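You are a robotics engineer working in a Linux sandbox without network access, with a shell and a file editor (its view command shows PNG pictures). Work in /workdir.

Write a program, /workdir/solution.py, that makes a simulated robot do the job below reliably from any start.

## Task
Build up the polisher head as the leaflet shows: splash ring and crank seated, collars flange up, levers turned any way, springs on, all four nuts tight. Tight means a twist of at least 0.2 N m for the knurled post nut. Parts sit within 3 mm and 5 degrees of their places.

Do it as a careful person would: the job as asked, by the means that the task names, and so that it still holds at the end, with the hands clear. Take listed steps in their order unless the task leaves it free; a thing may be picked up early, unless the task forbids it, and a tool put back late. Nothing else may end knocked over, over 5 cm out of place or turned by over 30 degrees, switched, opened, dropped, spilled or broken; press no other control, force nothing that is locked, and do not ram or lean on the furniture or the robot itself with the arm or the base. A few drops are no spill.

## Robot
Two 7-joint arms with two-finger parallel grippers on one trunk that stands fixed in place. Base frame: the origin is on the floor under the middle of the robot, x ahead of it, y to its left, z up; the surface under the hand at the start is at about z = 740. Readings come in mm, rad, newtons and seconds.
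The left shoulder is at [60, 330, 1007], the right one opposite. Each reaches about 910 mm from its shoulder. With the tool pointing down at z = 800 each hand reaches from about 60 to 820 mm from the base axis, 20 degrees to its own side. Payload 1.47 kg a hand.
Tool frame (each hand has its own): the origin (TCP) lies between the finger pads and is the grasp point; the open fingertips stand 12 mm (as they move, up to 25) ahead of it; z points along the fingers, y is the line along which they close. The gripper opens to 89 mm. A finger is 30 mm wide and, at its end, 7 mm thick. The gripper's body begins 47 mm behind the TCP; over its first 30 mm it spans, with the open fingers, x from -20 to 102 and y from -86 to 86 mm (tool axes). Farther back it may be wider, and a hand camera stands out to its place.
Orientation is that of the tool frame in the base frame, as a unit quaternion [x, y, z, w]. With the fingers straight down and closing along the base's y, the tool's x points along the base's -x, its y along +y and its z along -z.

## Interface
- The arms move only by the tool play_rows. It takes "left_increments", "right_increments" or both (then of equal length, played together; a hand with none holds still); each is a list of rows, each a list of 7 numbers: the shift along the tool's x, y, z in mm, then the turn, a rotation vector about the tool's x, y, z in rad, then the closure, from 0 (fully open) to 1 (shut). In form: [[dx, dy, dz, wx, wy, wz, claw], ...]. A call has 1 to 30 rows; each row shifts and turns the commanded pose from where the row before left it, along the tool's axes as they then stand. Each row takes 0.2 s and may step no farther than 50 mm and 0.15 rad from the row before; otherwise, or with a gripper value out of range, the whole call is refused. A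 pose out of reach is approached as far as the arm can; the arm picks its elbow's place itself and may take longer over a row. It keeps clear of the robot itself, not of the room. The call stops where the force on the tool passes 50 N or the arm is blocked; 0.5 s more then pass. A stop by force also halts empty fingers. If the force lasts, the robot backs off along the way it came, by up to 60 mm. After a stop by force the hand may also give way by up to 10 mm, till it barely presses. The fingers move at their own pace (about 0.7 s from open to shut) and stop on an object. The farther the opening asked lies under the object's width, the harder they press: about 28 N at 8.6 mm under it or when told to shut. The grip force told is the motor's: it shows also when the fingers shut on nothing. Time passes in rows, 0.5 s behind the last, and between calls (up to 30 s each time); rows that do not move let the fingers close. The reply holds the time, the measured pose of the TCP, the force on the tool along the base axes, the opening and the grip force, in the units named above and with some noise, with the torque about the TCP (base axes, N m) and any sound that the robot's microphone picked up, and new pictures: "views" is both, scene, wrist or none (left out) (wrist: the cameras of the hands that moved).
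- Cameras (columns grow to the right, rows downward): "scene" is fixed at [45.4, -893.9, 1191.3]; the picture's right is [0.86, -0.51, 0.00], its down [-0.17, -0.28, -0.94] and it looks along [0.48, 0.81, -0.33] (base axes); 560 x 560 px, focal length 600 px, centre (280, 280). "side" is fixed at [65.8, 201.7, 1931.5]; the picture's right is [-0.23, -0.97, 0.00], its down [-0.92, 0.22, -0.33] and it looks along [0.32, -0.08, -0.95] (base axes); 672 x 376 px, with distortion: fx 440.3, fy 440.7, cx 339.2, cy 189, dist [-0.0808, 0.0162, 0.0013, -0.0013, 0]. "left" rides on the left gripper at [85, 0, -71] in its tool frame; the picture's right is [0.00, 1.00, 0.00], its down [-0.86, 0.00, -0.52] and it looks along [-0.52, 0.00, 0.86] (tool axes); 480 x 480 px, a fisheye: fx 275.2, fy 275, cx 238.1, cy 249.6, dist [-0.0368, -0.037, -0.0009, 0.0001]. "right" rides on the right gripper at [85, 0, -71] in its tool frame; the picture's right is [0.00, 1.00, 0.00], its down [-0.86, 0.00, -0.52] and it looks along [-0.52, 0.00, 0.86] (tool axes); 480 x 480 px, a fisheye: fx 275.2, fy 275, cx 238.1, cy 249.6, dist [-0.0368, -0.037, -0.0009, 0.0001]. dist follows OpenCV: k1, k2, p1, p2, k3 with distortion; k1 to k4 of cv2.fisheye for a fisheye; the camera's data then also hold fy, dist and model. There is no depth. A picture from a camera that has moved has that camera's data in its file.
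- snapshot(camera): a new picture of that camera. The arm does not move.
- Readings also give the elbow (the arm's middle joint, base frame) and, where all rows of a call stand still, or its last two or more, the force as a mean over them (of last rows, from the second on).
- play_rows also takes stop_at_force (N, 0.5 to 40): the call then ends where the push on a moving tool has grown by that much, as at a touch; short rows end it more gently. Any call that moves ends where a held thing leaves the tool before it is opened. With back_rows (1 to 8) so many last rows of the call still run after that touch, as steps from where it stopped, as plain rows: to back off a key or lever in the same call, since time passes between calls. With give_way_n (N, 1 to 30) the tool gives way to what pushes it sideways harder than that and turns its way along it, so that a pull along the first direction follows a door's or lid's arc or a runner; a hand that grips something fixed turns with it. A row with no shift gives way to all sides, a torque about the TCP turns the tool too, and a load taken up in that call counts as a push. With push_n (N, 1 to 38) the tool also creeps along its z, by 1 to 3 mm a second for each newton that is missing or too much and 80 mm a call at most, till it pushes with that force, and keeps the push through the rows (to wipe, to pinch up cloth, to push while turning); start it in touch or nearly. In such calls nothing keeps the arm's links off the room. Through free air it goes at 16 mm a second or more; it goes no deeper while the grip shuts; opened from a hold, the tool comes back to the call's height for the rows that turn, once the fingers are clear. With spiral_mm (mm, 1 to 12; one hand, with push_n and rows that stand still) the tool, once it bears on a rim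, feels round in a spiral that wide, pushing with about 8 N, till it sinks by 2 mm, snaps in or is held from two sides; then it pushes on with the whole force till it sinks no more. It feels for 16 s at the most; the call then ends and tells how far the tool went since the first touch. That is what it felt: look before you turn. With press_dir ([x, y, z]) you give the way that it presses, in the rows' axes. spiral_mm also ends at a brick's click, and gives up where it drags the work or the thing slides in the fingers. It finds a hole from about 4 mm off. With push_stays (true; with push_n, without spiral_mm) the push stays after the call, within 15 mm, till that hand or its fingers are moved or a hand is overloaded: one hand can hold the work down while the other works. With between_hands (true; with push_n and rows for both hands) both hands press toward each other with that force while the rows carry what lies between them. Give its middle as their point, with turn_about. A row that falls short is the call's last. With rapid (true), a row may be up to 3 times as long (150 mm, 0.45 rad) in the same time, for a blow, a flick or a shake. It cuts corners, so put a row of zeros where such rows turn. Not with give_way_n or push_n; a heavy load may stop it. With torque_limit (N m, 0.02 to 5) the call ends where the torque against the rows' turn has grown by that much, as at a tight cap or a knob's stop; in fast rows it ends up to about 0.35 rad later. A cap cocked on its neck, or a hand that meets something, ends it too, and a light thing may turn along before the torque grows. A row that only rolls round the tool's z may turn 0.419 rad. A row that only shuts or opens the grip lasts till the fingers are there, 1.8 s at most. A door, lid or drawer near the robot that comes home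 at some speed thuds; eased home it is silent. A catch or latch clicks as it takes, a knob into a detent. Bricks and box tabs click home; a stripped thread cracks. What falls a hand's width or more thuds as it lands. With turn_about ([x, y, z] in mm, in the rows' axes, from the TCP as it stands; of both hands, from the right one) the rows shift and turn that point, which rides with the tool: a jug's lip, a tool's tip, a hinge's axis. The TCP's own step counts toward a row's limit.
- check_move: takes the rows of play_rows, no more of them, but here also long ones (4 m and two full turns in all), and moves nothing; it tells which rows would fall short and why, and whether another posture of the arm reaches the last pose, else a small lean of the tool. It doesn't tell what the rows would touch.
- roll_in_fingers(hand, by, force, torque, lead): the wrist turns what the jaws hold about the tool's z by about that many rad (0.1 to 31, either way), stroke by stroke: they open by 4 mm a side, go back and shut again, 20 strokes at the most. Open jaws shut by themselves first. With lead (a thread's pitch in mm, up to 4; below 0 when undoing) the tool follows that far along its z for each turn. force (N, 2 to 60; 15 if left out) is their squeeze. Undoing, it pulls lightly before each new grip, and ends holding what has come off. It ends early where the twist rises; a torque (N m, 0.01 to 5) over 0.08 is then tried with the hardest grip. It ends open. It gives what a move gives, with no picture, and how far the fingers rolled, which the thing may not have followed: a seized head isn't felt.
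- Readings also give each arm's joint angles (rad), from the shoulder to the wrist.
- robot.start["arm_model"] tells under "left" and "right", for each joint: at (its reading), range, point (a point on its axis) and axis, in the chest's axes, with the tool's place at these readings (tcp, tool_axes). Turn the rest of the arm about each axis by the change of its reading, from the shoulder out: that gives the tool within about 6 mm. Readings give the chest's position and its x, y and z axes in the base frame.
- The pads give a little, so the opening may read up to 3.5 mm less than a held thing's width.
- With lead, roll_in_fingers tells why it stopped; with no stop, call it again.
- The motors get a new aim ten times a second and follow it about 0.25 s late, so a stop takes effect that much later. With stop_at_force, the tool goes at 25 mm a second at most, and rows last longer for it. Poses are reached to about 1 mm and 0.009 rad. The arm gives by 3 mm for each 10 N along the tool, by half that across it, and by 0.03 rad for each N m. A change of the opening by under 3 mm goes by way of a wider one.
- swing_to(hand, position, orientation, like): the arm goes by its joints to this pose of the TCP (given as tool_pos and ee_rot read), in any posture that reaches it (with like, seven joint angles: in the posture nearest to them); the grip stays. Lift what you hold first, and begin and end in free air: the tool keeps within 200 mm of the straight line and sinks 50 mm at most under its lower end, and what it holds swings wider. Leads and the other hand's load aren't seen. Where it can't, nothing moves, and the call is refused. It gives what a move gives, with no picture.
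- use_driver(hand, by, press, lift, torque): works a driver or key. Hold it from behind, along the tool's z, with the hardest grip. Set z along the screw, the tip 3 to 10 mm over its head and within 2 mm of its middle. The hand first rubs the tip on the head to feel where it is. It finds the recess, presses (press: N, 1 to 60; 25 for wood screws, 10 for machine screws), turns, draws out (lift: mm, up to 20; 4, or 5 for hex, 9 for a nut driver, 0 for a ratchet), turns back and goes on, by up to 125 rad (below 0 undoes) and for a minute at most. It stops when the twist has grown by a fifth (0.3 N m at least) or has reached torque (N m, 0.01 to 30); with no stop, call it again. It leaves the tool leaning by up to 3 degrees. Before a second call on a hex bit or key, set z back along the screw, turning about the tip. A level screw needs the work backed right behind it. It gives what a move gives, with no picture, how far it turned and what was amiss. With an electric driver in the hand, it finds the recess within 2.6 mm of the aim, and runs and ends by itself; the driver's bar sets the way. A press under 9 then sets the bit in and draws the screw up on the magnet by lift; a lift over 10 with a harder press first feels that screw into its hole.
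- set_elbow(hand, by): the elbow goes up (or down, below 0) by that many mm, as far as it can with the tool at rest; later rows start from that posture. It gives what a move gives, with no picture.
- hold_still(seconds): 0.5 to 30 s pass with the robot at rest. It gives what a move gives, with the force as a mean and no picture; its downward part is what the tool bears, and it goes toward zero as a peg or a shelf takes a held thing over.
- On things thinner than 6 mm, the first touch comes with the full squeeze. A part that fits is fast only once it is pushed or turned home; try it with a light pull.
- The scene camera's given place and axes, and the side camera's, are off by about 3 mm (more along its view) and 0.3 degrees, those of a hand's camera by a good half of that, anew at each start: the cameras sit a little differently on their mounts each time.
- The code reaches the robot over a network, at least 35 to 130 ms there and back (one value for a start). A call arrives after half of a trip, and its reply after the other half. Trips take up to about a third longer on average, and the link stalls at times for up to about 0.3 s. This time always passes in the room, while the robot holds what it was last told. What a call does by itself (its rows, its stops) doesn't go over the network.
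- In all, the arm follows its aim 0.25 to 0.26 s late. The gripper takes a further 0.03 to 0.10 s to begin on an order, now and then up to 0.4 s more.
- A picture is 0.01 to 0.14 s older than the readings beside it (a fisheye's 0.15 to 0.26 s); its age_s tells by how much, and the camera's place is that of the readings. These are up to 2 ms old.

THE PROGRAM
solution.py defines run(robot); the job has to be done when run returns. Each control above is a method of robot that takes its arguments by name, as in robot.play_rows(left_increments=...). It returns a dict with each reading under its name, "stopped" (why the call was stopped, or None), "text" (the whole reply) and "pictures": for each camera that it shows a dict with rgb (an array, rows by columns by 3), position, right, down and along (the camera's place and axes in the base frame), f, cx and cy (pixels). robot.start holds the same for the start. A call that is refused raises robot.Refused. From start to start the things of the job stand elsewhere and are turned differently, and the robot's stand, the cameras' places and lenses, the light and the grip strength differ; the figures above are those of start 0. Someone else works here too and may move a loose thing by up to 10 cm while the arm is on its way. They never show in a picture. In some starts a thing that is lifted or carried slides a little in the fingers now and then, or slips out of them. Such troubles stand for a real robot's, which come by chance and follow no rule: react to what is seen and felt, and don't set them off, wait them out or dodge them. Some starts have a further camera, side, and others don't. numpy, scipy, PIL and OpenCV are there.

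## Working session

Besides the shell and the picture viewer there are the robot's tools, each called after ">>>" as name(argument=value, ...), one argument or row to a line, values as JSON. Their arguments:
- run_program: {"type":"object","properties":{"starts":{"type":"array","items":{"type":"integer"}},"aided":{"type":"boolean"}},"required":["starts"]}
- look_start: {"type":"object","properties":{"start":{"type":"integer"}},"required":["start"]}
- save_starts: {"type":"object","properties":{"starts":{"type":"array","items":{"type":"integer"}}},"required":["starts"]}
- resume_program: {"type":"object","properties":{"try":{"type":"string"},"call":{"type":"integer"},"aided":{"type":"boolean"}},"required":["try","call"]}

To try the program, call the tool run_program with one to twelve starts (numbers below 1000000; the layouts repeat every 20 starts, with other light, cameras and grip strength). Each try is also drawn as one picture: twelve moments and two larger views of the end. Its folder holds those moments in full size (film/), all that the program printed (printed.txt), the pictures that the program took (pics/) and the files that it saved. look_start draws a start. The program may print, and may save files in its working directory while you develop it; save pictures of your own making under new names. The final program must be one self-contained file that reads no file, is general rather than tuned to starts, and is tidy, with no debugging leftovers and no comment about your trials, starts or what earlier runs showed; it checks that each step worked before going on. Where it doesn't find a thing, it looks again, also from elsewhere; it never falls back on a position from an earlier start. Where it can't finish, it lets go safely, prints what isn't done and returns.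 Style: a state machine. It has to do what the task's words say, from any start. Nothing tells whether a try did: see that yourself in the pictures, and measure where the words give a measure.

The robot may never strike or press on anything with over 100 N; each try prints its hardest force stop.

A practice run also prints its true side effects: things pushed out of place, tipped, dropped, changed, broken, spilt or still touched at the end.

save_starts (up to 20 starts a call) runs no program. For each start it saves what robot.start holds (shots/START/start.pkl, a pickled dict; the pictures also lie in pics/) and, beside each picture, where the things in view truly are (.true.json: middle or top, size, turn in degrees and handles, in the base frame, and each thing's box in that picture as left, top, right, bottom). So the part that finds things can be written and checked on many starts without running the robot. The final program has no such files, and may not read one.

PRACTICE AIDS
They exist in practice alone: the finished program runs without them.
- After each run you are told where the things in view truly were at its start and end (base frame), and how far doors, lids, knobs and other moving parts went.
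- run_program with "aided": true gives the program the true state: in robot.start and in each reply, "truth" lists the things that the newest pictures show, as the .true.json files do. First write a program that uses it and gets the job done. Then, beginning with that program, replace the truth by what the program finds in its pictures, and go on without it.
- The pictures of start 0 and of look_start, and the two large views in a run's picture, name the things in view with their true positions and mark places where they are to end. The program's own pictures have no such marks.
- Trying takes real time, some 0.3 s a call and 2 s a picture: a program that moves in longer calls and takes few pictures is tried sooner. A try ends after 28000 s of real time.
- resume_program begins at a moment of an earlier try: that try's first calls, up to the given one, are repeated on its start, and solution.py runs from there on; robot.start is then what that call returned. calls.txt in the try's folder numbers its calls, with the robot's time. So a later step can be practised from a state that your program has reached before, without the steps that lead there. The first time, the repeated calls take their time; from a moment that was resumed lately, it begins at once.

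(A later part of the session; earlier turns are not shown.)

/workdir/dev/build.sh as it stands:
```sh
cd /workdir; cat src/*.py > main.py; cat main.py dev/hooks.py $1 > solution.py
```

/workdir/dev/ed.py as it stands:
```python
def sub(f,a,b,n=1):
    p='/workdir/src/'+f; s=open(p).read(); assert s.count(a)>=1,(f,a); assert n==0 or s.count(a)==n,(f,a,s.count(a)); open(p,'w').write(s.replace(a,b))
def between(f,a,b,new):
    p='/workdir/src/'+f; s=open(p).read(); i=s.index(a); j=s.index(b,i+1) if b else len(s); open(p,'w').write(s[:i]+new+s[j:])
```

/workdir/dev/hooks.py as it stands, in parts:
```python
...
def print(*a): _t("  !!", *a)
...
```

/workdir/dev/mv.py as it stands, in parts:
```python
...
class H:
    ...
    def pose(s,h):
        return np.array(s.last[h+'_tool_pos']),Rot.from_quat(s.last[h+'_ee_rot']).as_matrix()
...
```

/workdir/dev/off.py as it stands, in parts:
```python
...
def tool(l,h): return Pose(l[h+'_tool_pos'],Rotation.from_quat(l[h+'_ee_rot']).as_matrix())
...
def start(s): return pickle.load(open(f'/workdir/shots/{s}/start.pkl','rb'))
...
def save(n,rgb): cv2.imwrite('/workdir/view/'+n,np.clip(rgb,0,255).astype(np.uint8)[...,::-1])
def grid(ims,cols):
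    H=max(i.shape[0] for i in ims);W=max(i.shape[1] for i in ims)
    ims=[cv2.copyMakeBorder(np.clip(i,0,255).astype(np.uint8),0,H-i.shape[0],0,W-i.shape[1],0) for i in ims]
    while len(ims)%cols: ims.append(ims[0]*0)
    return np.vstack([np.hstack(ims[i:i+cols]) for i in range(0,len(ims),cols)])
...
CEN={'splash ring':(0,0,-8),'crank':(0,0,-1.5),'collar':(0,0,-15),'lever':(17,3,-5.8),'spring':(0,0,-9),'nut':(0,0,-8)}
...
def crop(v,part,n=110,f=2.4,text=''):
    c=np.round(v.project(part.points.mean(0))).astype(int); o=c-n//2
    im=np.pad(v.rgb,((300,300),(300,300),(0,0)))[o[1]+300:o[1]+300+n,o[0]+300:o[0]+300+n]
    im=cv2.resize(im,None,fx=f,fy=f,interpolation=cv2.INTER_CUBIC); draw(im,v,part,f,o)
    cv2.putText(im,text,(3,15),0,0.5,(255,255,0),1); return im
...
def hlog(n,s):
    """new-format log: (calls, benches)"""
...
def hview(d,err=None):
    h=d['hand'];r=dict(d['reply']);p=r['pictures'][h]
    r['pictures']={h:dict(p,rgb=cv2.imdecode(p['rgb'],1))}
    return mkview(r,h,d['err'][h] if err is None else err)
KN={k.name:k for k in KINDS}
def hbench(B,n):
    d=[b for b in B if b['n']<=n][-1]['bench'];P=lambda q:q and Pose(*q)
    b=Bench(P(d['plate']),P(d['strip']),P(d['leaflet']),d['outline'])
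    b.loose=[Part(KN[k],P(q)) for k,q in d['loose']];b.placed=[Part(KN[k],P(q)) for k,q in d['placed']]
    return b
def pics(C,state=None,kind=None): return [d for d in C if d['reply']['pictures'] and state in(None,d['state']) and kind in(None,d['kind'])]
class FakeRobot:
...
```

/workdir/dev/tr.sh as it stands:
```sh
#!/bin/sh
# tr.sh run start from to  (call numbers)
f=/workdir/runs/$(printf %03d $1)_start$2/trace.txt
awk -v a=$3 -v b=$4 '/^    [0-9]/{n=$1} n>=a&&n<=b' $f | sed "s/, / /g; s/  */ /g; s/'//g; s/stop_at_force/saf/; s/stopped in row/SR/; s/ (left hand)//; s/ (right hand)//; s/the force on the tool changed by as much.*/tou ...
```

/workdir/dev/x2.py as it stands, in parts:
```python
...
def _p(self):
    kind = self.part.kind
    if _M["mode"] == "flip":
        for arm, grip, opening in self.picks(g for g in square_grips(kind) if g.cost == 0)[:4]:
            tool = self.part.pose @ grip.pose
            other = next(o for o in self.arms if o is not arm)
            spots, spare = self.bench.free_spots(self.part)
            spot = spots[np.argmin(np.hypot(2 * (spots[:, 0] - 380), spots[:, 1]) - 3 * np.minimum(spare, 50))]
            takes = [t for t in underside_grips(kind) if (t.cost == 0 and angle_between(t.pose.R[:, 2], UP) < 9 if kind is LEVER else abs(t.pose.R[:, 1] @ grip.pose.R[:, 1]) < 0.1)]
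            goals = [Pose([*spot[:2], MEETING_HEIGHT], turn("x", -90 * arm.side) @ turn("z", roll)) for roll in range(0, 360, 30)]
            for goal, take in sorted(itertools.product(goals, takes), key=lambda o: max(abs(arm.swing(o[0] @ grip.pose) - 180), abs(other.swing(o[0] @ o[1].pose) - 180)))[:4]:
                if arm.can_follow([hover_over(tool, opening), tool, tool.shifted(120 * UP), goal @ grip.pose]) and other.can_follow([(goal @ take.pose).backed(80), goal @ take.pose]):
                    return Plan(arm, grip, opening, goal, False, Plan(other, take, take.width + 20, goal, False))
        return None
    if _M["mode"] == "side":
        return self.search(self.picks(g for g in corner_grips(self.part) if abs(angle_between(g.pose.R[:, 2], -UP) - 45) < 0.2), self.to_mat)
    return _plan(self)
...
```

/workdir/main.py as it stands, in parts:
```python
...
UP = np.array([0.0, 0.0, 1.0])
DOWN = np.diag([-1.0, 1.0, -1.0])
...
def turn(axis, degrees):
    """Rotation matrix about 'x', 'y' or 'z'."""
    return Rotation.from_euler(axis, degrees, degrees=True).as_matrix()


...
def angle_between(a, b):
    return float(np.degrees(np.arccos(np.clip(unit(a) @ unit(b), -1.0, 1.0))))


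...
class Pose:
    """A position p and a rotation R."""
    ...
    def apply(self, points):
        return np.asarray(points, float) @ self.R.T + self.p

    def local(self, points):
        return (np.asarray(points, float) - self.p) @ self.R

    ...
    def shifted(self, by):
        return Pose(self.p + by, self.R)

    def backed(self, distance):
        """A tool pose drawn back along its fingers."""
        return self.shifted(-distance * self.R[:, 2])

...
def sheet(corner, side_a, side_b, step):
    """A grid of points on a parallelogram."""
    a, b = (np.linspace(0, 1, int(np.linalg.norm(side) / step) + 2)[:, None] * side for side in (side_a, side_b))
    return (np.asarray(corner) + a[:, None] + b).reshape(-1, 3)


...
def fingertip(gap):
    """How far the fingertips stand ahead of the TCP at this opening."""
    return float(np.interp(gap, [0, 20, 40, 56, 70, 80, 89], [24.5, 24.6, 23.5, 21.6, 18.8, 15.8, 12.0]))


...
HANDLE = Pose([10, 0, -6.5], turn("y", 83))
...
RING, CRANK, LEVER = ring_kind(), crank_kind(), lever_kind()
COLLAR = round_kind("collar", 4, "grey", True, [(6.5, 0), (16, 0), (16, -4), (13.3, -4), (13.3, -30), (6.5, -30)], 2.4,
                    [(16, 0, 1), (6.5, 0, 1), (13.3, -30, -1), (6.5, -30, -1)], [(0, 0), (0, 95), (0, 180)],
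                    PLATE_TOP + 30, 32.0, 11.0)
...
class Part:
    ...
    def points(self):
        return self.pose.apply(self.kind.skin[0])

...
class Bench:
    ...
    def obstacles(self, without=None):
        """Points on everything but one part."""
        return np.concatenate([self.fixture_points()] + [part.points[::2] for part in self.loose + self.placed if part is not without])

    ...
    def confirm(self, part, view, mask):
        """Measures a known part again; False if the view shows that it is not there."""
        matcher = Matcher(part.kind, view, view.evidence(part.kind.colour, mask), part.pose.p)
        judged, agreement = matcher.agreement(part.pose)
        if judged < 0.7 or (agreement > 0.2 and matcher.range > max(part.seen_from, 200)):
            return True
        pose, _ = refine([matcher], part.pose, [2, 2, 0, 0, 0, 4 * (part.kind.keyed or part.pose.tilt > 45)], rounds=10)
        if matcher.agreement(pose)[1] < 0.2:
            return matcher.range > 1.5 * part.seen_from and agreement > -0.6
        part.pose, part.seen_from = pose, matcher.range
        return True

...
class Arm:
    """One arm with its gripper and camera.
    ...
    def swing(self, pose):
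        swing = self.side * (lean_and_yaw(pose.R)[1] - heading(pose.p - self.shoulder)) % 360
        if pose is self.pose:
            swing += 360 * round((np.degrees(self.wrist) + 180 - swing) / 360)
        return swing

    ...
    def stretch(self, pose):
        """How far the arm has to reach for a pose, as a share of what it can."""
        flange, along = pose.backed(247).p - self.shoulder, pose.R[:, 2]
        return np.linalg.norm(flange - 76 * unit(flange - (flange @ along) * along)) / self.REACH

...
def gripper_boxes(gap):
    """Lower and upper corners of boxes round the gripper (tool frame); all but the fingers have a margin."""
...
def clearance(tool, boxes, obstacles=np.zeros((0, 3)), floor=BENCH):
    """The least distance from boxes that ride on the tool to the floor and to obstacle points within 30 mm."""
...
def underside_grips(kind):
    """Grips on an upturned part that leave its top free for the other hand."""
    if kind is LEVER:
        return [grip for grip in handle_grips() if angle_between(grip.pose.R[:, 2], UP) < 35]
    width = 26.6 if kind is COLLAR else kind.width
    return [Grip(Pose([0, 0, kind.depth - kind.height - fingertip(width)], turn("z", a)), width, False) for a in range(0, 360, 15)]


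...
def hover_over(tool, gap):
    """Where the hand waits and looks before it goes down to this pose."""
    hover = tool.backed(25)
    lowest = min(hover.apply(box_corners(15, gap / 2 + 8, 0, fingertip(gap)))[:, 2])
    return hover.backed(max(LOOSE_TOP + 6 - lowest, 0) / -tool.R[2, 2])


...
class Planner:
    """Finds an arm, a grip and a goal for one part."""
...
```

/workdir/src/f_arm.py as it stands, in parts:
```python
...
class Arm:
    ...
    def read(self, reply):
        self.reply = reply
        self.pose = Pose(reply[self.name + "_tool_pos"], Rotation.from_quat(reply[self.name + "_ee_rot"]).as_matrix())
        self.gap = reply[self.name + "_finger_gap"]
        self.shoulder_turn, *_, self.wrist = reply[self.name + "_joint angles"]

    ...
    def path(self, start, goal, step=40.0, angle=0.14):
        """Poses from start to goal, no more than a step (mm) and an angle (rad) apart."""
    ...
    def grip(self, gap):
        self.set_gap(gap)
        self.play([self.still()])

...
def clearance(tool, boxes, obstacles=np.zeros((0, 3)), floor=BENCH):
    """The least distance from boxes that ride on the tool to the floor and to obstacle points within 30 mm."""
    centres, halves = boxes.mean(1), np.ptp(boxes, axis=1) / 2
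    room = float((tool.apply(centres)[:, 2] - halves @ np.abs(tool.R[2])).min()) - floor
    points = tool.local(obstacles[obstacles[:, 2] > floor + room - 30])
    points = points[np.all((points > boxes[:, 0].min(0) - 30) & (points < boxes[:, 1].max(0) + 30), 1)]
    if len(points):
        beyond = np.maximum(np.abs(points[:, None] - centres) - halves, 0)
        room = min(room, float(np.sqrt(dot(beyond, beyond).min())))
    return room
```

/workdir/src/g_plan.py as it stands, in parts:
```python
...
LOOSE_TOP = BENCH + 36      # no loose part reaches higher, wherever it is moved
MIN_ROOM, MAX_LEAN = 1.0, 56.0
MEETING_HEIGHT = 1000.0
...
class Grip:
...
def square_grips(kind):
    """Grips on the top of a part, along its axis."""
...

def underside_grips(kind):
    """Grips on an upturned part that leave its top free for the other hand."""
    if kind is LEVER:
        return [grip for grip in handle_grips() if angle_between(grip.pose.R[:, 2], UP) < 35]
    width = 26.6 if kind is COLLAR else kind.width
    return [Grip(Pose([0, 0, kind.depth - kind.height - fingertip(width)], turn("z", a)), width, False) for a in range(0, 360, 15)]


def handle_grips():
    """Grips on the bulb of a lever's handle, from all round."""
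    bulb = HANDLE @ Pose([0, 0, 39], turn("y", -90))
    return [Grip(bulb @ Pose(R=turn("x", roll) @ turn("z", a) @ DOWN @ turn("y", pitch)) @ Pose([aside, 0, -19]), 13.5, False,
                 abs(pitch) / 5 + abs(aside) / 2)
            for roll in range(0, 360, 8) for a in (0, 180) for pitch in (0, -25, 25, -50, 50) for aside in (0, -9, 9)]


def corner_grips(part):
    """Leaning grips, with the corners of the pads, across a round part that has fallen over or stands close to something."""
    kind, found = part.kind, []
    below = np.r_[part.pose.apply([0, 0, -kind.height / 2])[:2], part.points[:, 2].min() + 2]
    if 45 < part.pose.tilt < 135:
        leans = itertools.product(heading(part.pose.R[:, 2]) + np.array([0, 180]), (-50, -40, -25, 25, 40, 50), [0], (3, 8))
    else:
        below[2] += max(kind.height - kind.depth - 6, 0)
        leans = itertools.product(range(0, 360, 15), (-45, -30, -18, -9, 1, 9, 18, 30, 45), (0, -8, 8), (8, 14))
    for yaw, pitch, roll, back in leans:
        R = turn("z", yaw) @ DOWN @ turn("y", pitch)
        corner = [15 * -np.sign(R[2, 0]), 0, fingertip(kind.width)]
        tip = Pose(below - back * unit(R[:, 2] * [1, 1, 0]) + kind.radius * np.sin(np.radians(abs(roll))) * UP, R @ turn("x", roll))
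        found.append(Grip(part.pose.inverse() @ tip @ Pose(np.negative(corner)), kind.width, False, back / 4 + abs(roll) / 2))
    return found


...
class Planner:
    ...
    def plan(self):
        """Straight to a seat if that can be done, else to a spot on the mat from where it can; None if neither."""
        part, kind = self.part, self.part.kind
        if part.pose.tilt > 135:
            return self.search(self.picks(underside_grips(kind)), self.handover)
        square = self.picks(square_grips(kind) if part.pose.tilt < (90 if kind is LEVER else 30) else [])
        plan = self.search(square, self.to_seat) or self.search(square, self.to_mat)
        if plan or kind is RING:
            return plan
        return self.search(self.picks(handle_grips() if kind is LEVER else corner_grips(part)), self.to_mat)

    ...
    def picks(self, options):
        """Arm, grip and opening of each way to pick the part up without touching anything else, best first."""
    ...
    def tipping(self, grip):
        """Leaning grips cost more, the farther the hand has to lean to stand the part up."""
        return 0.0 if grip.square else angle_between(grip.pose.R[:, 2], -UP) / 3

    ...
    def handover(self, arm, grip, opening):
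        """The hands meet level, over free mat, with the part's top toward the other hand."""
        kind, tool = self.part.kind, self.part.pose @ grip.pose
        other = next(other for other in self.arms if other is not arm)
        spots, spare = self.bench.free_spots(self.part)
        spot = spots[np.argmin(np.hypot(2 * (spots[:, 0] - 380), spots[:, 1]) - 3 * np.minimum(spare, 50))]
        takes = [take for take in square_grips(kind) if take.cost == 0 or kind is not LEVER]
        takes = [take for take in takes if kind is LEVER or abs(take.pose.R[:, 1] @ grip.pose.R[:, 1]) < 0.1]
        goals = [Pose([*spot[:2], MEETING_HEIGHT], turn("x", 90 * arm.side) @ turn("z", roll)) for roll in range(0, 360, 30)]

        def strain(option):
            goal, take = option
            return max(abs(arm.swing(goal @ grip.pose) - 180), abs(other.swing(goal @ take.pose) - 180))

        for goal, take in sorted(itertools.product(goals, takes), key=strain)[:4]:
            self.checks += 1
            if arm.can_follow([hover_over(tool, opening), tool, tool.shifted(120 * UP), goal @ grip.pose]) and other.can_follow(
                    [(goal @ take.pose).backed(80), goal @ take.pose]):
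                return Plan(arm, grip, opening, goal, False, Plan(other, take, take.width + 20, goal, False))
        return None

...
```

```bash
cd /workdir/dev; cat > t18.py <<'E'
from off import *
import time
r=FakeRobot(start(15)); arms=[Arm(r,'right'),Arm(r,'left')]
for s,n in ((15,160),(13,340)):
    C,B=hlog(14,s)
    b=hbench(B,n)
    p=[p for p in b.loose if p.pose.tilt>100][0];pl=Planner(b,arms,p)
    print(p.pose.p,p.pose.yaw,p.pose.apply(HANDLE.apply([0,0,39])),p.points[:,2].min(),b.strip.p,b.strip.yaw,b.plate.p)
    out=[]
    for g in underside_grips(LEVER):
        t=p.pose@g.pose
        bx=gripper_boxes(g.width+5);q=t.local(pl.obstacles);dd=np.linalg.norm(np.maximum(np.abs(q[:,None]-bx.mean(1))-np.ptp(bx,axis=1)/2,0),axis=2);i,j=np.unravel_index(dd.argmin(),dd.shape)
        hv=hover_over(t,g.width+5)
        out.append((round(min(dd.min(),clearance(t,bx)),1),j,pl.obstacles[i],t.R[:,2],round(clearance(t,bx),1),[round(clearance(x,bx,pl.obstacles),1) for x in (t,t.backed(12),hv,hv.shifted(40*UP))],[(round(a.swing(t)),round(float(a.stretch(t)),2)) for a in arms]))
    for x in sorted(out,key=lambda x:-x[0])[:6]: print(*x)
    pp=[d for d in pics(C,'inspect') if d['n']>n-20][:2]
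    save('a%d.png'%s,grid([crop(hview(d),p,150,2.5) for d in pp],2))
save('a.png',np.vstack([cv2.imread('/workdir/view/a%d.png'%s)[...,::-1] for s in (15,13)]))
E
python t18.py
```

```text
[ 416.   -295.48  741.44] -59.116208338010246 [ 440.88 -337.03  746.95] 740.0 [ 476.03 -319.16  752.  ] 0.09036175225227988 [422.48 -30.05 786.  ]
0.0 6 [ 451.05 -335.08  752.  ] [ 0.03  0.07 -1.  ] 0.1 [0.0, 1.8, 26.7, 82.0] [(59, 0.47), (1, 1.11)]
0.0 7 [ 451.05 -335.08  752.  ] [ 0.03  0.07 -1.  ] 0.1 [0.0, 1.8, 26.7, 82.0] [(239, 0.47), (181, 1.11)]
-0.2 6 [ 451.05 -335.08  752.  ] [-0.09 -0.   -1.  ] -0.2 [-0.2, 0.0, 24.7, 82.0] [(59, 0.52), (1, 1.11)]
-0.2 7 [ 451.05 -335.08  752.  ] [-0.09 -0.   -1.  ] -0.2 [-0.2, 0.0, 24.7, 82.0] [(239, 0.52), (181, 1.11)]
-0.3 6 [ 451.05 -335.08  752.  ] [ 0.03  0.07 -1.  ] -0.3 [-0.3, 1.3, 20.4, 82.0] [(58, 0.48), (1, 1.12)]
-0.3 7 [ 451.05 -335.08  752.  ] [ 0.03  0.07 -1.  ] -0.3 [-0.3, 1.3, 20.4, 82.0] [(238, 0.48), (181, 1.12)]
[ 269.37 -256.55  740.95] -16.704382335547063 [ 315.71 -270.43  746.96] 740.0 [ 476.4  -170.02  752.  ] 0.23026218716368352 [422.05 119.53 786.  ]
0.3 13 [ 341.35 -367.14  755.  ] [-0.02  0.06 -1.  ] 0.3 [0.3, 12.2, 42.0, 82.0] [(31, 0.29), (51, 0.94)]
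0.3 12 [ 341.35 -367.14  755.  ] [-0.02  0.06 -1.  ] 0.3 [0.3, 12.2, 42.0, 82.0] [(211, 0.29), (231, 0.94)]
-0.0 13 [ 344.01 -363.85  755.  ] [-0.02  0.06 -1.  ] -0.0 [-0.0, 11.9, 42.0, 82.0] [(30, 0.3), (50, 0.95)]
-0.0 12 [ 344.01 -363.85  755.  ] [-0.02  0.06 -1.  ] -0.0 [-0.0, 11.9, 42.0, 82.0] [(210, 0.3), (230, 0.95)]
-0.2 12 [ 380.14 -165.57  755.  ] [-0.06 -0.07 -1.  ] -0.2 [-0.2, 11.7, 42.0, 82.0] [(31, 0.32), (51, 0.89)]
-0.2 3 [ 413.31 -326.83  758.  ] [-0.06 -0.07 -1.  ] -0.2 [-0.2, 11.7, 42.0, 82.0] [(211, 0.32), (231, 0.89)]
```

View /workdir/view/a.png

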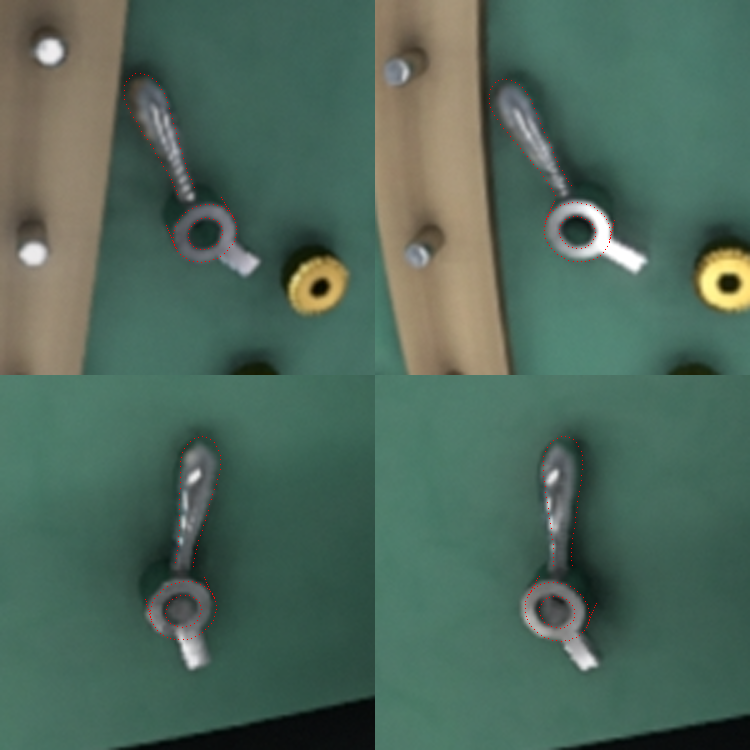

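```bash
cd /workdir/dev; cat > /tmp/e2.py <<'E'
import sys; sys.path.insert(0,'/workdir/dev')
from ed import *
between('g_plan.py','def underside_grips','def corner_grips','''def underside_grips(kind):
    """Grips on the bottom of an upturned part, along its axis; on a lever they pass between handle and pawl."""
    width = 26.6 if kind is COLLAR else kind.width
    return [Grip(Pose([0, 0, kind.depth - kind.height - fingertip(width)], turn("z", a)), width, False)
            for a in ((-15, 165) if kind is LEVER else range(0, 360, 15))]


def handle_grips(kind, direction=None):
    """Grips on the bulb of a lever's handle: from all round, or only those within 35 degrees of a direction."""
    bulb = HANDLE @ Pose([0, 0, 39], turn("y", -90))
    found = [Grip(bulb @ Pose(R=turn("x", roll) @ turn("z", a) @ DOWN @ turn("y", pitch)) @ Pose([aside, 0, -19 - higher]), 13.5, False,
                  abs(pitch) / 5 + abs(aside) / 2 + higher)
             for roll, a, pitch, aside, higher in itertools.product(range(0, 360, 8), (0, 180), (0, -25, 25, -50, 50), (0, -9, 9), (0, 2))
             if kind is LEVER]
    return [grip for grip in found if direction is None or angle_between(grip.pose.R[:, 2], direction) < 35]


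''')
sub('g_plan.py','self.picks(underside_grips(kind))','self.picks(underside_grips(kind) + handle_grips(kind, UP))')
sub('g_plan.py','handle_grips() if kind','handle_grips(kind) if kind')
sub('g_plan.py','''        """Leaning grips cost more, the farther the hand has to lean to stand the part up."""
        return 0.0 if grip.square else angle_between(grip.pose.R[:, 2], -UP) / 3''','''        """Grips cost more, the farther they lean from the part's axis."""
        return angle_between(grip.pose.R[:, 2], UP if self.part.pose.tilt > UPTURNED else -UP) / 3''')
sub('g_plan.py','part.pose.tilt > 135:','part.pose.tilt > UPTURNED:')
sub('g_plan.py','45 < part.pose.tilt < 135','part.pose.tilt > 45')
sub('g_plan.py','MIN_ROOM, MAX_LEAN = 1.0, 56.0','MIN_ROOM, MAX_LEAN, UPTURNED = 1.0, 56.0, 135.0')
between('g_plan.py','        takes = [take for take in square_grips(kind) if take.cost','        goals = [Pose([*spot','''        fingers = grip.pose.apply(np.concatenate([sheet([-15, y, fingertip(grip.width)], [30, 0, 0], [0, 0, -40], 4.0)
                                                  for y in np.outer((-1, 1), grip.width / 2 + np.array([0, 7, 14])).flat]))
        takes = [take for take in square_grips(kind) + handle_grips(kind, -UP) if take.cost + angle_between(take.pose.R[:, 2], -UP) < 8
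                 and clearance(take.pose, gripper_boxes(take.width + 10), fingers, -1000.0) > 5]
''')
sub('g_plan.py','''            return max(abs(arm.swing(goal @ grip.pose) - 180), abs(other.swing(goal @ take.pose) - 180))''','''            return max(abs(arm.swing(goal @ grip.pose) - 180), abs(other.swing(goal @ take.pose) - 180)) + 20 * take.cost''')
sub('f_arm.py','''    points = tool.local(obstacles[obstacles[:, 2] > floor + room - 30])''','''    points = tool.local(obstacles[obstacles[:, 2] > floor + room - 30])''')
E
python /tmp/e2.py; python - <<'E'
s=open('x2.py').read()
s=s.replace('''takes = [t for t in underside_grips(kind) if (t.cost == 0 and angle_between(t.pose.R[:, 2], UP) < 9 if kind is LEVER else abs(t.pose.R[:, 1] @ grip.pose.R[:, 1]) < 0.1)]''','''takes = [t for t in handle_grips(kind, UP) if t.cost == 2 and angle_between(t.pose.R[:, 2], UP) < 9] or [t for t in underside_grips(kind) if abs(t.pose.R[:, 1] @ grip.pose.R[:, 1]) < 0.1]''')
open('x2.py','w').write(s)
E
sh build.sh dev/x2.py; cat > t18.py <<'E'
from off import *
import time
r=FakeRobot(start(15)); arms=[Arm(r,'right'),Arm(r,'left')]
for s,n in ((15,160),(13,340)):
    C,B=hlog(14,s)
    b=hbench(B,n)
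    p=[p for p in b.loose if p.pose.tilt>100][0]
    t=time.time();pl=Planner(b,arms,p).plan()
    print(time.time()-t,p.pose.p,p.pose.tilt,pl and (pl.arm.name,pl.opening,pl.grip.width,(p.pose@pl.grip.pose).R[:,2],(p.pose@pl.grip.pose).p,pl.goal.p,(pl.goal@pl.grip.pose).R[:,0],(pl.goal@pl.taker.grip.pose).R[:,0],pl.taker.grip.width))
E
python t18.py
```

```text
1.9402611255645752 [ 416.   -295.48  741.44] 175.51092840859064 ('right', 37.0, 24.0, array([ 0.03, -0.07, -1.  ]), array([ 415.13, -293.35,  770.73]), array([ 372.68,  180.  , 1000.  ]), array([ 0.71, -0.  ,  0.71]), array([ 0.86, -0.12,  0.5 ]), 13.5)
1.2133381366729736 [ 269.37 -256.55  740.95] 174.88252090917214 ('left', 37.0, 24.0, array([ 0.08, -0.04, -1.  ]), array([ 267.04, -255.36,  770.21]), array([ 344.09, -250.62, 1000.  ]), array([0.97, 0.  , 0.26]), array([0.86, 0.12, 0.5 ]), 13.5)
```

>>> run_program(
  starts=[1,4],
  aided=true,
)

```text
start 1: the program ran to its end; ended at 762 s after 289 calls; force stops 0; side effects: none; picture: runs/016_start1/film.png
truly, at the start (base frame, mm): splash ring middle [590.0, 277.0, 748.0], turned -92.0 degrees; orbit crank middle [418.0, 444.0, 753.0], turned 144.0 degrees; post collar middle [402.0, 341.0, 755.0], turned -157.0 degrees; loose clamp lever middle [691.0, -248.0, 751.0], turned 25.0 degrees; pressure spring middle [369.0, -219.0, 749.0], turned 88.0 degrees; post collar middle [597.0, 475.0, 755.0], turned 34.0 degrees; loose clamp lever middle [352.0, -36.0, 751.0], turned -81.0 degrees; pressure spring middle [354.0, -117.0, 749.0], turned 60.0 degrees; post collar middle [372.0, 219.0, 755.0], turned -5.0 degrees; loose clamp lever middle [486.0, -414.0, 751.0], turned 21.0 degrees; pressure spring middle [681.0,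 -28.0, 749.0], turned 16.0 degrees; post collar middle [464.0, 267.0, 755.0], turned -85.0 degrees; loose clamp lever middle [498.0, -311.0, 751.0], turned 155.0 degrees; pressure spring middle [453.0, -235.0, 749.0], turned -108.0 degrees; knurled post nut middle [375.0, -411.0, 748.0], turned 61.0 degrees; knurled post nut middle [368.0, 90.0, 748.0], turned -79.0 degrees
truly, at the end (base frame, mm): splash ring middle [590.0, 277.0, 748.0], turned -92.0 degrees; orbit crank middle [324.0, 134.0, 752.0], turned 116.0 degrees; post collar middle [446.0, 202.0, 755.0], turned -162.0 degrees; loose clamp lever middle [477.0, -159.0, 751.0], turned 179.0 degrees; pressure spring middle [369.0, -219.0, 749.0], turned 88.0 degrees; post collar middle [597.0, 475.0, 755.0], turned 34.0 degrees; loose clamp lever middle [352.0, -36.0, 751.0], turned -81.0 degrees; pressure spring middle [354.0, -117.0, 749.0], turned 60.0 degrees; post collar middle [372.0, 219.0, 755.0], turned -5.0 degrees; loose clamp lever middle [486.0, -414.0, 751.0], turned 21.0 degrees; pressure spring middle [681.0, -28.0, 749.0], turned 16.0 degrees; post collar middle [431.0, 273.0, 755.0], turned -66.0 degrees; loose clamp lever middle [498.0, -311.0, 751.0], turned 155.0 degrees; pressure spring middle [379.0, -148.0, 750.0], turned 137.0 degrees; knurled post nut middle [375.0, -411.0, 748.0], turned 61.0 degrees; knurled post nut middle [368.0, 90.0, 748.0], turned -79.0 degrees

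start 4: the program ran to its end; ended at 846 s after 397 calls; force stops 0; side effects: none; picture: runs/016_start4/film.png
truly, at the start (base frame, mm): splash ring middle [699.0, 220.0, 748.0], turned -66.0 degrees; orbit crank middle [640.0, 453.0, 753.0], turned -51.0 degrees; post collar middle [369.0, 19.0, 755.0], turned -98.0 degrees; loose clamp lever middle [675.0, -356.0, 751.0], turned 38.0 degrees; pressure spring middle [415.0, -216.0, 749.0], turned 109.0 degrees; post collar middle [386.0, 128.0, 755.0], turned -103.0 degrees; loose clamp lever middle [647.0, -225.0, 751.0], turned 70.0 degrees; pressure spring middle [392.0, -468.0, 749.0], turned -19.0 degrees; post collar middle [390.0, 335.0, 755.0], turned -2.0 degrees; loose clamp lever middle [594.0, -515.0, 751.0], turned 61.0 degrees; pressure spring middle [684.0, -512.0, 749.0], turned -40.0 degrees; post collar middle [490.0, 210.0, 755.0], turned -27.0 degrees; loose clamp lever middle [385.0, -352.0, 751.0], turned -102.0 degrees; pressure spring middle [494.0, -231.0, 749.0], turned 122.0 degrees; knurled post nut middle [372.0, -220.0, 748.0], turned -174.0 degrees; knurled post nut middle [365.0, -114.0, 748.0], turned -6.0 degrees
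truly, at the end (base frame, mm): splash ring middle [699.0, 220.0, 748.0], turned -66.0 degrees; orbit crank middle [496.0, 320.0, 752.0], turned -26.0 degrees; post collar middle [369.0, 19.0, 755.0], turned -98.0 degrees; loose clamp lever middle [675.0, -356.0, 751.0], turned 38.0 degrees; pressure spring middle [415.0, -216.0, 749.0], turned 109.0 degrees; post collar middle [390.0, 148.0, 755.0], turned 92.0 degrees; loose clamp lever middle [391.0, 241.0, 751.0], turned -2.0 degrees; pressure spring middle [411.0, -477.0, 749.0], turned -178.0 degrees; post collar middle [390.0, 335.0, 755.0], turned -2.0 degrees; loose clamp lever middle [594.0, -515.0, 751.0], turned 61.0 degrees; pressure spring middle [684.0, -512.0, 749.0], turned -40.0 degrees; post collar middle [516.0, 215.0, 754.0], turned -61.0 degrees; loose clamp lever middle [385.0, -352.0, 751.0], turned -102.0 degrees; pressure spring middle [494.0, -231.0, 749.0], turned 122.0 degrees; knurled post nut middle [372.0, -220.0, 748.0], turned -174.0 degrees; knurled post nut middle [365.0, -114.0, 748.0], turned -6.0 degrees
```

```bash
cd /workdir/dev; cat > st.sh <<'E'
#!/bin/sh
# st.sh run start [from to]: states only
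awk -v a=${3:-0} -v b=${4:-99999} '/^    [0-9]/{n=$1} n>=a&&n<=b&&!/^    [0-9]/&&!/^(choose|grasp|  held|  cpu|put_aside|set_down|carry)/{print n, $0}' /workdir/runs/$(printf %03d $1)_start$2/trace.txt | sed 's/  */ /g; s/\. / /g' | cut -c1-${5:-130}
E
sh st.sh 16 1; grep swing_to ../runs/016_start1/trace.txt | cut -c1-130
```

```text
 survey 0s 
11 plate [520.74, 20.37, 786.0] -0.06 [array([-3.3, 0 , -0.4]), array([-0.6, 0.1, -2.3])] [1, 1, 4, 4, 4, 4]
11 measure_plate 25s 
13 plate [522.16, 20.87, 786.0] -0.10 [array([-3.3, 0 , -0.4]), array([-0.6, 0.1, -2.3])] [1, 1, 4, 4, 4, 4]
13 ===== lever flip
13 inspect 40s lever [ 677.6 -256.4 759.9] tilt 13 yaw 25 f0.0
17 approach 50s lever [ 678.9 -256.8 759.9] tilt 13 yaw 25 f0.0
20 plan right MAT [ 417.8 -158.3 1000 ] tilt 90 open 37.0 square True
24 turn_over 63s lever [ 678.9 -256.8 759.9] tilt 13 yaw 25 f0.0
39 ===== right it
39 inspect 99s lever [ 483.8 -141 745.3] tilt 180 yaw -100 f0
43 approach 111s lever [ 483.6 -140.8 742 ] tilt 176 yaw -99 f0
43 check: left hand would fall short: row 2, 3, 4, 5 (row 2: the arm would meet the other arm; short by 104.0 mm and 0.122 rad; an
43 check: left hand would fall short: row 2, 3, 4, 5 (row 2: the arm would meet the other arm; short by 104.0 mm and 0.122 rad; an
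43 check: left hand would fall short: row 2, 3, 4, 5, 6 (row 2: the arm would meet the other arm; short by 104.0 mm and 0.122 rad;
43 check: left hand would fall short: row 2, 3, 4, 5, 6 (row 2: the arm would meet the other arm; short by 104.0 mm and 0.122 rad;
50 plan right MAT [ 417.8 -158.3 1000 ] tilt 90 open 37.0 square False
54 turn_over 124s lever [ 483.7 -140.1 742 ] tilt 176 yaw -97 f0
68 inspect 155s lever [ 492.6 -154.4 759.9] tilt 13 yaw 180 f0.5
72 !! lever flip ends at tilt 13.000000001029477
72 ===== collar side
72 approach 169s collar [463.9 267.7 770 ] tilt 0 yaw 0 f0.0
75 plan left MAT [438.9 286.2 770.1] tilt 90 open 45.0 square False
84 ===== right it
84 inspect 194s collar [439.5 285.6 770 ] tilt 90 yaw -25 f0
86 approach 199s collar [444.4 294 755.8] tilt 95 yaw -112 f0
88 plan left MAT [435.6 277.9 772.4] tilt 24 open 45.0 square False
97 !! collar side ends at tilt 0.00015929229037458433
97 ===== collar flip
97 approach 224s collar [402 341.5 770 ] tilt 0 yaw 0 f0.0
100 plan left MAT [ 373.6 34.9 1000 ] tilt 90 open 45.0 square True
104 turn_over 233s collar [402 341.1 770 ] tilt 0 yaw 0 f0.0
118 ===== right it
118 inspect 268s collar [445.7 200 740 ] tilt 180 yaw -20 f0
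121 approach 277s collar [445.2 200.6 740 ] tilt 180 yaw 180 f0
124 plan left MAT [ 373.6 34.9 1000 ] tilt 90 open 39.6 square False
128 turn_over 287s collar [445.8 201.4 740 ] tilt 180 yaw 177 f0
142 !! collar flip ends at tilt 0.0001618435987682426
142 ===== nut side
142 approach 321s nut [ 396 -296.8 756 ] tilt 0 yaw 0 f0.0
142 check: left hand would fall short: row 2, 3, 4, 5, 6, 7, 8 (row 2: the arm would meet the other arm; short by 255.0 mm and 0.6
145 plan right MAT [ 383.8 -298.6 769.9] tilt 90 open 39.5 square False
154 ===== right it
154 inspect 345s nut [ 385.3 -300.1 768.9] tilt 90 yaw -35 f0
156 !! a nut is not where it seemed to be
156 !! nut side ends at tilt 0.00011459665254114654
156 ===== spring side
156 approach 349s spring [ 453 -234.9 758 ] tilt 0 yaw 0 f0.0
160 plan left MAT [ 368.5 -150.8 769.7] tilt 90 open 34.0 square False
169 ===== right it
169 inspect 381s spring [ 368.6 -150.8 768.6] tilt 90 yaw -35 f0
173 !! spring side ends at tilt 0.00011459665254114654
173 ===== crank flip
173 approach 395s crank [418.6 445.2 755 ] tilt 0 yaw -127 f0.0
177 plan left MAT [ 358.9 64.6 1000 ] tilt 90 open 69.0 square True
181 turn_over 408s crank [418.9 445.6 755 ] tilt 0 yaw -127 f0.0
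196 ===== right it
196 inspect 448s crank [357.8 152.1 752 ] tilt 180 yaw 20 f0
200 approach 460s crank [346.7 151.6 763.9] tilt 22 yaw -68 f0
200 check: right hand would fall short: row 3, 4, 5, 6, 7, 8 (row 3: the arm would meet the other arm; short by 83.0 mm and 0.122 
203 plan left seat [522.2 20.9 807 ] tilt 0 open 69.0 square True
208 seat 477s crank [346.7 151.9 763.9] tilt 22 yaw -71 f0
225 seat 548s crank [346.7 151.9 763.9] tilt 22 yaw -71 f0
241 seat 621s crank [346.7 151.9 763.9] tilt 22 yaw -71 f0
256 !! seat: the crank does not go into its place
256 recover 692s crank [346.7 151.9 763.9] tilt 22 yaw -71 f0
260 !! set_down: the spot on the mat is not free
260 recover 701s crank [346.7 151.9 763.9] tilt 22 yaw -71 f0
264 !! set_down: the spot on the mat is not free
264 recover 708s crank [346.7 151.9 763.9] tilt 22 yaw -71 f0
268 !! set_down: the spot on the mat is not free
268 recover 716s crank [346.7 151.9 763.9] tilt 22 yaw -71 f0
272 !! set_down: the spot on the mat is not free
272 recover 724s crank [346.7 151.9 763.9] tilt 22 yaw -71 f0
276 !! set_down: the spot on the mat is not free
276 recover 732s crank [346.7 151.9 763.9] tilt 22 yaw -71 f0
280 !! set_down: the spot on the mat is not free
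280 recover 740s crank [346.7 151.9 763.9] tilt 22 yaw -71 f0
284 !! set_down: the spot on the mat is not free
284 recover 747s crank [346.7 151.9 763.9] tilt 22 yaw -71 f0
286 !! crank flip ends at tilt 22.043451115543967
289 !! not done: 1 x splash ring to put on, 1 x crank to put on, 4 x collar to put on, 4 x lever to put on, 4 x spring to put on, 
289 real 1048
    2 5s l swing_to n0  [329.9, 561.2, 1025.0] F [-1.6, -0.8, -0.1] Tz -0.03 g 89.2 j1 -0.6 j7 -2.4  
    8 17s r swing_to n0  [330.8, -520.7, 1024.2] F [0.1, 0.1, -0.2] Tz -0.01 g 88.7 j1 -0.4 j7 -2.5  
    15 45s l swing_to n0  [329.1, 560.5, 1024.4] F [0.2, -0.6, -0.1] Tz 0.0 g 89.2 j1 -0.7 j7 2.2  
    41 106s l swing_to n0  [328.7, 560.0, 1026.6] F [-0.1, 0.2, 0.3] Tz 0.04 g 20.7 j1 -0.7 j7 -0.8  
    70 164s l swing_to n0  [330.2, 557.9, 1027.5] F [-0.2, -0.1, -0.9] Tz 0.01 g 21.7 j1 -0.7 j7 0.9  
    159 357s r swing_to n0  [331.2, -521.0, 1025.2] F [0.3, -0.6, 0.5] Tz 0.03 g 89.1 j1 -0.6 j7 2.0  
    171 390s l swing_to n0  [329.0, 560.4, 1023.2] F [0.3, 0.8, -0.6] Tz -0.02 g 29.0 j1 -0.7 j7 -1.1  
    198 455s r swing_to n0  [330.4, -519.4, 1026.7] F [0.2, -0.7, -0.2] Tz 0.0 g 63.6 j1 -0.6 j7 2.2  
```

```bash
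cd /workdir/dev; sh st.sh 16 4 70 | grep -v check | cut -c1-100 | head -70; cat > vi.py <<'E'
from off import *
# vi.py run start n1 n2 ... : crops round the part at the pictures at/after these calls
n,s=int(sys.argv[1]),int(sys.argv[2]);C,B=hlog(n,s);P=pics(C);ims=[]
for k in map(int,sys.argv[3:]):
    d=next(d for d in P if d['n']>=k);v=hview(d);p=Part(KN[d['kind']],v.tool@Pose(*d['held']) if d['held'] else Pose(*d['part']))
    T=[t for t in d['reply'].get('truth',[]) if d['kind'] in t['name']];t=T and min(T,key=lambda t:np.linalg.norm(t['centre']-p.pose.p))
    print(d['n'],d['state'],p.pose.apply(CEN[d['kind']]),round(p.pose.tilt),t and (t['centre'],t['tilt'],t['size']))
    ims.append(crop(v,p,130,1.85,str(d['n'])))
save('a.png',grid(ims,4))
E
python vi.py 16 1 155 156 172 173 199 200 204 208
```

```text
70 approach 168s collar [491 211.3 770 ] tilt 0 yaw 0 f0.0
72 plan left MAT [520.9 212.3 770.1] tilt 90 open 45.0 square False
81 ===== right it
81 inspect 188s collar [522.5 212.2 768.2] tilt 90 yaw 99 f0
85 approach 201s collar [530.6 217.4 755.8] tilt 95 yaw -168 f0
87 !! approach: the left hand did not get to its aim: None
87 recover 209s collar [530.6 217.4 755.8] tilt 95 yaw -168 f0
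90 !! recover: the left hand did not get to its aim: None
90 recover 212s collar [530.6 217.4 755.8] tilt 95 yaw -168 f1
93 !! recover: the left hand did not get to its aim: None
93 recover 214s collar [530.6 217.4 755.8] tilt 95 yaw -168 f2
96 !! recover: the left hand did not get to its aim: None
96 recover 217s collar [530.6 217.4 755.8] tilt 95 yaw -168 f3
99 !! recover: the left hand did not get to its aim: None
99 recover 220s collar [530.6 217.4 755.8] tilt 95 yaw -168 f4
102 !! recover: the left hand did not get to its aim: None
102 recover 223s collar [530.6 217.4 755.8] tilt 95 yaw -168 f5
105 !! recover: the left hand did not get to its aim: None
105 recover 226s collar [530.6 217.4 755.8] tilt 95 yaw -168 f6
108 !! recover: the left hand did not get to its aim: None
108 recover 229s collar [530.6 217.4 755.8] tilt 95 yaw -168 f7
111 !! recover: the left hand did not get to its aim: None
111 recover 232s collar [530.6 217.4 755.8] tilt 95 yaw -168 f8
114 !! recover: the left hand did not get to its aim: None
114 recover 234s collar [530.6 217.4 755.8] tilt 95 yaw -168 f9
117 !! recover: the left hand did not get to its aim: None
117 recover 237s collar [530.6 217.4 755.8] tilt 95 yaw -168 f10
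120 !! recover: the left hand did not get to its aim: None
120 recover 240s collar [530.6 217.4 755.8] tilt 95 yaw -168 f11
123 !! recover: the left hand did not get to its aim: None
123 recover 242s collar [530.6 217.4 755.8] tilt 95 yaw -168 f12
126 !! recover: the left hand did not get to its aim: None
126 recover 245s collar [530.6 217.4 755.8] tilt 95 yaw -168 f13
129 !! recover: the left hand did not get to its aim: None
129 recover 248s collar [530.6 217.4 755.8] tilt 95 yaw -168 f14
132 !! recover: the left hand did not get to its aim: None
132 recover 251s collar [530.6 217.4 755.8] tilt 95 yaw -168 f15
135 !! recover: the left hand did not get to its aim: None
135 recover 254s collar [530.6 217.4 755.8] tilt 95 yaw -168 f16
138 !! recover: the left hand did not get to its aim: None
138 recover 256s collar [530.6 217.4 755.8] tilt 95 yaw -168 f17
141 !! recover: the left hand did not get to its aim: None
141 recover 259s collar [530.6 217.4 755.8] tilt 95 yaw -168 f18
144 !! recover: the left hand did not get to its aim: None
144 recover 262s collar [530.6 217.4 755.8] tilt 95 yaw -168 f19
147 !! recover: the left hand did not get to its aim: None
147 recover 265s collar [530.6 217.4 755.8] tilt 95 yaw -168 f20
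150 !! recover: the left hand did not get to its aim: None
150 recover 268s collar [530.6 217.4 755.8] tilt 95 yaw -168 f21
153 !! recover: the left hand did not get to its aim: None
153 recover 270s collar [530.6 217.4 755.8] tilt 95 yaw -168 f22
156 !! recover: the left hand did not get to its aim: None
156 recover 273s collar [530.6 217.4 755.8] tilt 95 yaw -168 f23
159 !! recover: the left hand did not get to its aim: None
159 recover 276s collar [530.6 217.4 755.8] tilt 95 yaw -168 f24
162 !! recover: the left hand did not get to its aim: None
162 recover 279s collar [530.6 217.4 755.8] tilt 95 yaw -168 f25
165 !! recover: the left hand did not get to its aim: None
165 recover 281s collar [530.6 217.4 755.8] tilt 95 yaw -168 f26
168 !! recover: the left hand did not get to its aim: None
168 recover 284s collar [530.6 217.4 755.8] tilt 95 yaw -168 f27
171 !! recover: the left hand did not get to its aim: None
171 recover 287s collar [530.6 217.4 755.8] tilt 95 yaw -168 f28
174 !! recover: the left hand did not get to its aim: None
174 recover 290s collar [530.6 217.4 755.8] tilt 95 yaw -168 f29
177 !! recover: the left hand did not get to its aim: None
177 recover 292s collar [530.6 217.4 755.8] tilt 95 yaw -168 f30
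180 !! recover: the left hand did not get to its aim: None
180 recover 295s collar [530.6 217.4 755.8] tilt 95 yaw -168 f31
183 !! recover: the left hand did not get to its aim: None
155 inspect [ 389.89 -293.57  768.92] 90 ([375.0, -411.0, 748.0], 0, [27.0, 27.0, 16.0])
156 inspect [ 389.89 -293.57  768.92] 90 ([375.0, -411.0, 748.0], 0, [27.0, 27.0, 16.0])
172 inspect [ 373.82 -143.48  768.6 ] 90 ([379.0, -148.0, 750.0], 90, [21.0, 20.0, 18.0])
173 inspect [ 373.82 -143.48  768.6 ] 90 ([379.0, -148.0, 750.0], 90, [21.0, 20.0, 18.0])
199 inspect [357.8  152.11 753.5 ] 180 ([352.0, 151.0, 752.0], 158, [56.0, 56.0, 27.0])
200 inspect [357.8  152.11 753.5 ] 180 ([352.0, 151.0, 752.0], 158, [56.0, 56.0, 27.0])
208 carry [521.18  20.57 826.65] 0 ([522.0, 21.0, 815.0], 178, [56.0, 56.0, 27.0])
208 carry [521.18  20.57 826.65] 0 ([522.0, 21.0, 815.0], 178, [56.0, 56.0, 27.0])
```

View /workdir/view/a.png

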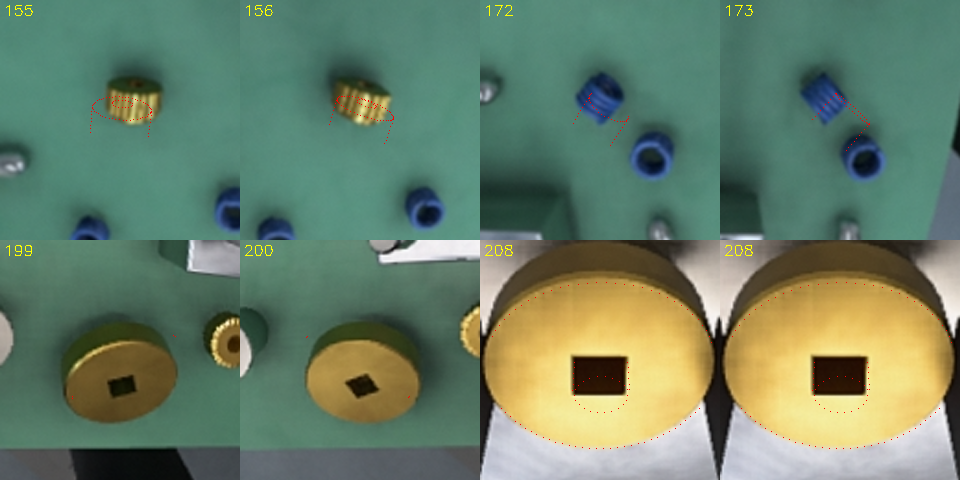

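```bash
cd /workdir/dev; sh tr.sh 16 4 82 91 200; python - <<'E'
from off import *
C,B=hlog(16,4)
for d in C:
    if d['n'] in (87,90): print([l for l in d['reply']['text'].split('\n') if 'left' in l and ('reach' in l or 'joint' in l or 'rot' in l or 'elbow' in l)])
E
sh st.sh 16 4 200 | grep -v recover | cut -c1-100 | head -40
```

```text
 82 193s l n16 [330.6 561.4 1026.3] F [0.1 -0.3 0.2] Tz -0.01 g 40.2 j1 0.9 j1.2 
 83 196s l swing_to n0 [330.4 561.2 1026.5] F [1.2 -0.6 0.8] Tz -0.03 g 40.2 j1 -0.7 j0.4 
 84 199s l n11 [493.2 268.6 903.7] F [0.5 -0.5 0.4] Tz 0.01 g 88.8 j1 -0.3 j0.4 PIC 
 85 201s l n6 [525.8 152.5 905.6] F [1.2 -0.1 1.2] Tz 0.01 g 88.8 j1 -0.1 j0.7 PIC 
 cpu 2.0
approach 201s collar [530.6 217.4 755.8] tilt 95 yaw -168 f0
 87 209s l n29 [572.0 223.4 851.9] F [-0.6 -0.7 -0.2] Tz 0.03 g 45.3 j1 -0.1 j-2.5 PIC 
 !! approach: the left hand did not get to its aim: None
recover 209s collar [530.6 217.4 755.8] tilt 95 yaw -168 f0
 88 210s l n3 [572.0 223.3 851.8] F [0.2 0.1 -0.4] Tz 0.0 g 45.3 j1 -0.1 j-2.5 
 89 211s l n1 [572.0 223.3 851.9] F [-0.3 -0.8 -0.4] Tz -0.02 g 45.3 j1 -0.1 j-2.5 
 90 212s l n4 [572.0 223.5 852.1] F [0.4 -0.4 0.8] Tz 0.0 g 45.3 j1 -0.1 j-2.5 
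 !! recover: the left hand did not get to its aim: None
recover 212s collar [530.6 217.4 755.8] tilt 95 yaw -168 f1
 91 213s l n3 [572.1 223.6 852.2] F [0.7 0.0 -1.3] Tz 0.02 g 45.3 j1 -0.1 j-2.5 
['left_ee_rot: [-0.113, 0.903, -0.03, -0.414]', 'left_joint angles: [-0.073, 1.351, 0.791, 0.419, -0.361, 2.258, -2.536]', 'left_elbow: [356.3, 315.4, 1035.7]', 'left hand out of reach, approached as far as the arm can: row 24 (row 24: the arm is stretched; short by 2.0 mm and 0.052 rad)', "left joints allow a turn about the tool's z of: [0.524, -5.76]"]
['left_ee_rot: [-0.114, 0.903, -0.029, -0.414]', 'left_joint angles: [-0.061, 1.361, 0.787, 0.393, -0.365, 2.271, -2.541]', 'left_elbow: [353.6, 310.8, 1031.6]', 'left hand out of reach, approached as far as the arm can: row 1 (row 1: the arm is stretched; short by 8.0 mm and 0.0 rad)', "left joints allow a turn about the tool's z of: [0.524, -5.76]"]
202 plan right MAT [ 358.9 -42.9 1000 ] tilt 90 open 45.0 square True
206 turn_over 326s collar [385.3 128 770 ] tilt 0 yaw 0 f0.0
220 ===== right it
220 inspect 359s collar [389.9 150.6 740 ] tilt 180 yaw 160 f0
222 approach 363s collar [389.8 151.3 740 ] tilt 180 yaw -180 f0
225 plan left MAT [ 358.9 -42.9 1000 ] tilt 90 open 39.6 square False
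229 turn_over 372s collar [389.6 150.3 740 ] tilt 180 yaw 176 f0
243 !! collar flip ends at tilt 0.00016189763669922032
243 ===== nut side
243 approach 405s nut [ 522.3 -474.4 756 ] tilt 0 yaw 0 f0.0
245 plan right MAT [ 499.4 -458.9 769.9] tilt 90 open 39.5 square False
254 ===== right it
254 inspect 430s nut [ 496.5 -457.9 768.7] tilt 90 yaw 36 f0
258 approach 440s nut [ 503.9 -449.5 753.5] tilt 90 yaw 63 f0
260 plan right MAT [ 483.6 -444 759.2] tilt 60 open 39.5 square False
269 !! nut side ends at tilt 0.00011471426747741771
269 ===== spring side
269 approach 461s spring [ 391.5 -468 758 ] tilt 0 yaw 0 f0.0
271 plan right MAT [ 397.3 -473.7 769.7] tilt 90 open 34.0 square False
280 ===== right it
280 inspect 484s spring [ 397.7 -474 768.3] tilt 90 yaw 99 f0
282 !! spring side ends at tilt 0.00011459347208369784
282 ===== crank flip
282 approach 488s crank [641.1 453.3 755 ] tilt 0 yaw 44 f0.0
286 plan left MAT [ 358.9 -42.9 1000 ] tilt 90 open 69.0 square True
290 turn_over 503s crank [639.7 453.1 755 ] tilt 0 yaw 42 f0.0
304 ===== right it
304 inspect 538s crank [464.3 150.2 752 ] tilt 180 yaw -140 f0
307 approach 548s crank [479.9 162.4 764.8] tilt 25 yaw 82 f0
311 plan left seat [522 -29.4 807 ] tilt 0 open 69.0 square True
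316 seat 570s crank [480.2 162.5 764.8] tilt 25 yaw 83 f0
333 seat 635s crank [480.2 162.5 764.8] tilt 25 yaw 83 f0
349 seat 700s crank [480.2 162.5 764.8] tilt 25 yaw 83 f0
364 !! seat: the crank does not go into its place
368 !! set_down: the spot on the mat is not free
372 !! set_down: the spot on the mat is not free
376 !! set_down: the spot on the mat is not free
380 !! set_down: the spot on the mat is not free
384 !! set_down: the spot on the mat is not free
388 !! set_down: the spot on the mat is not free
```

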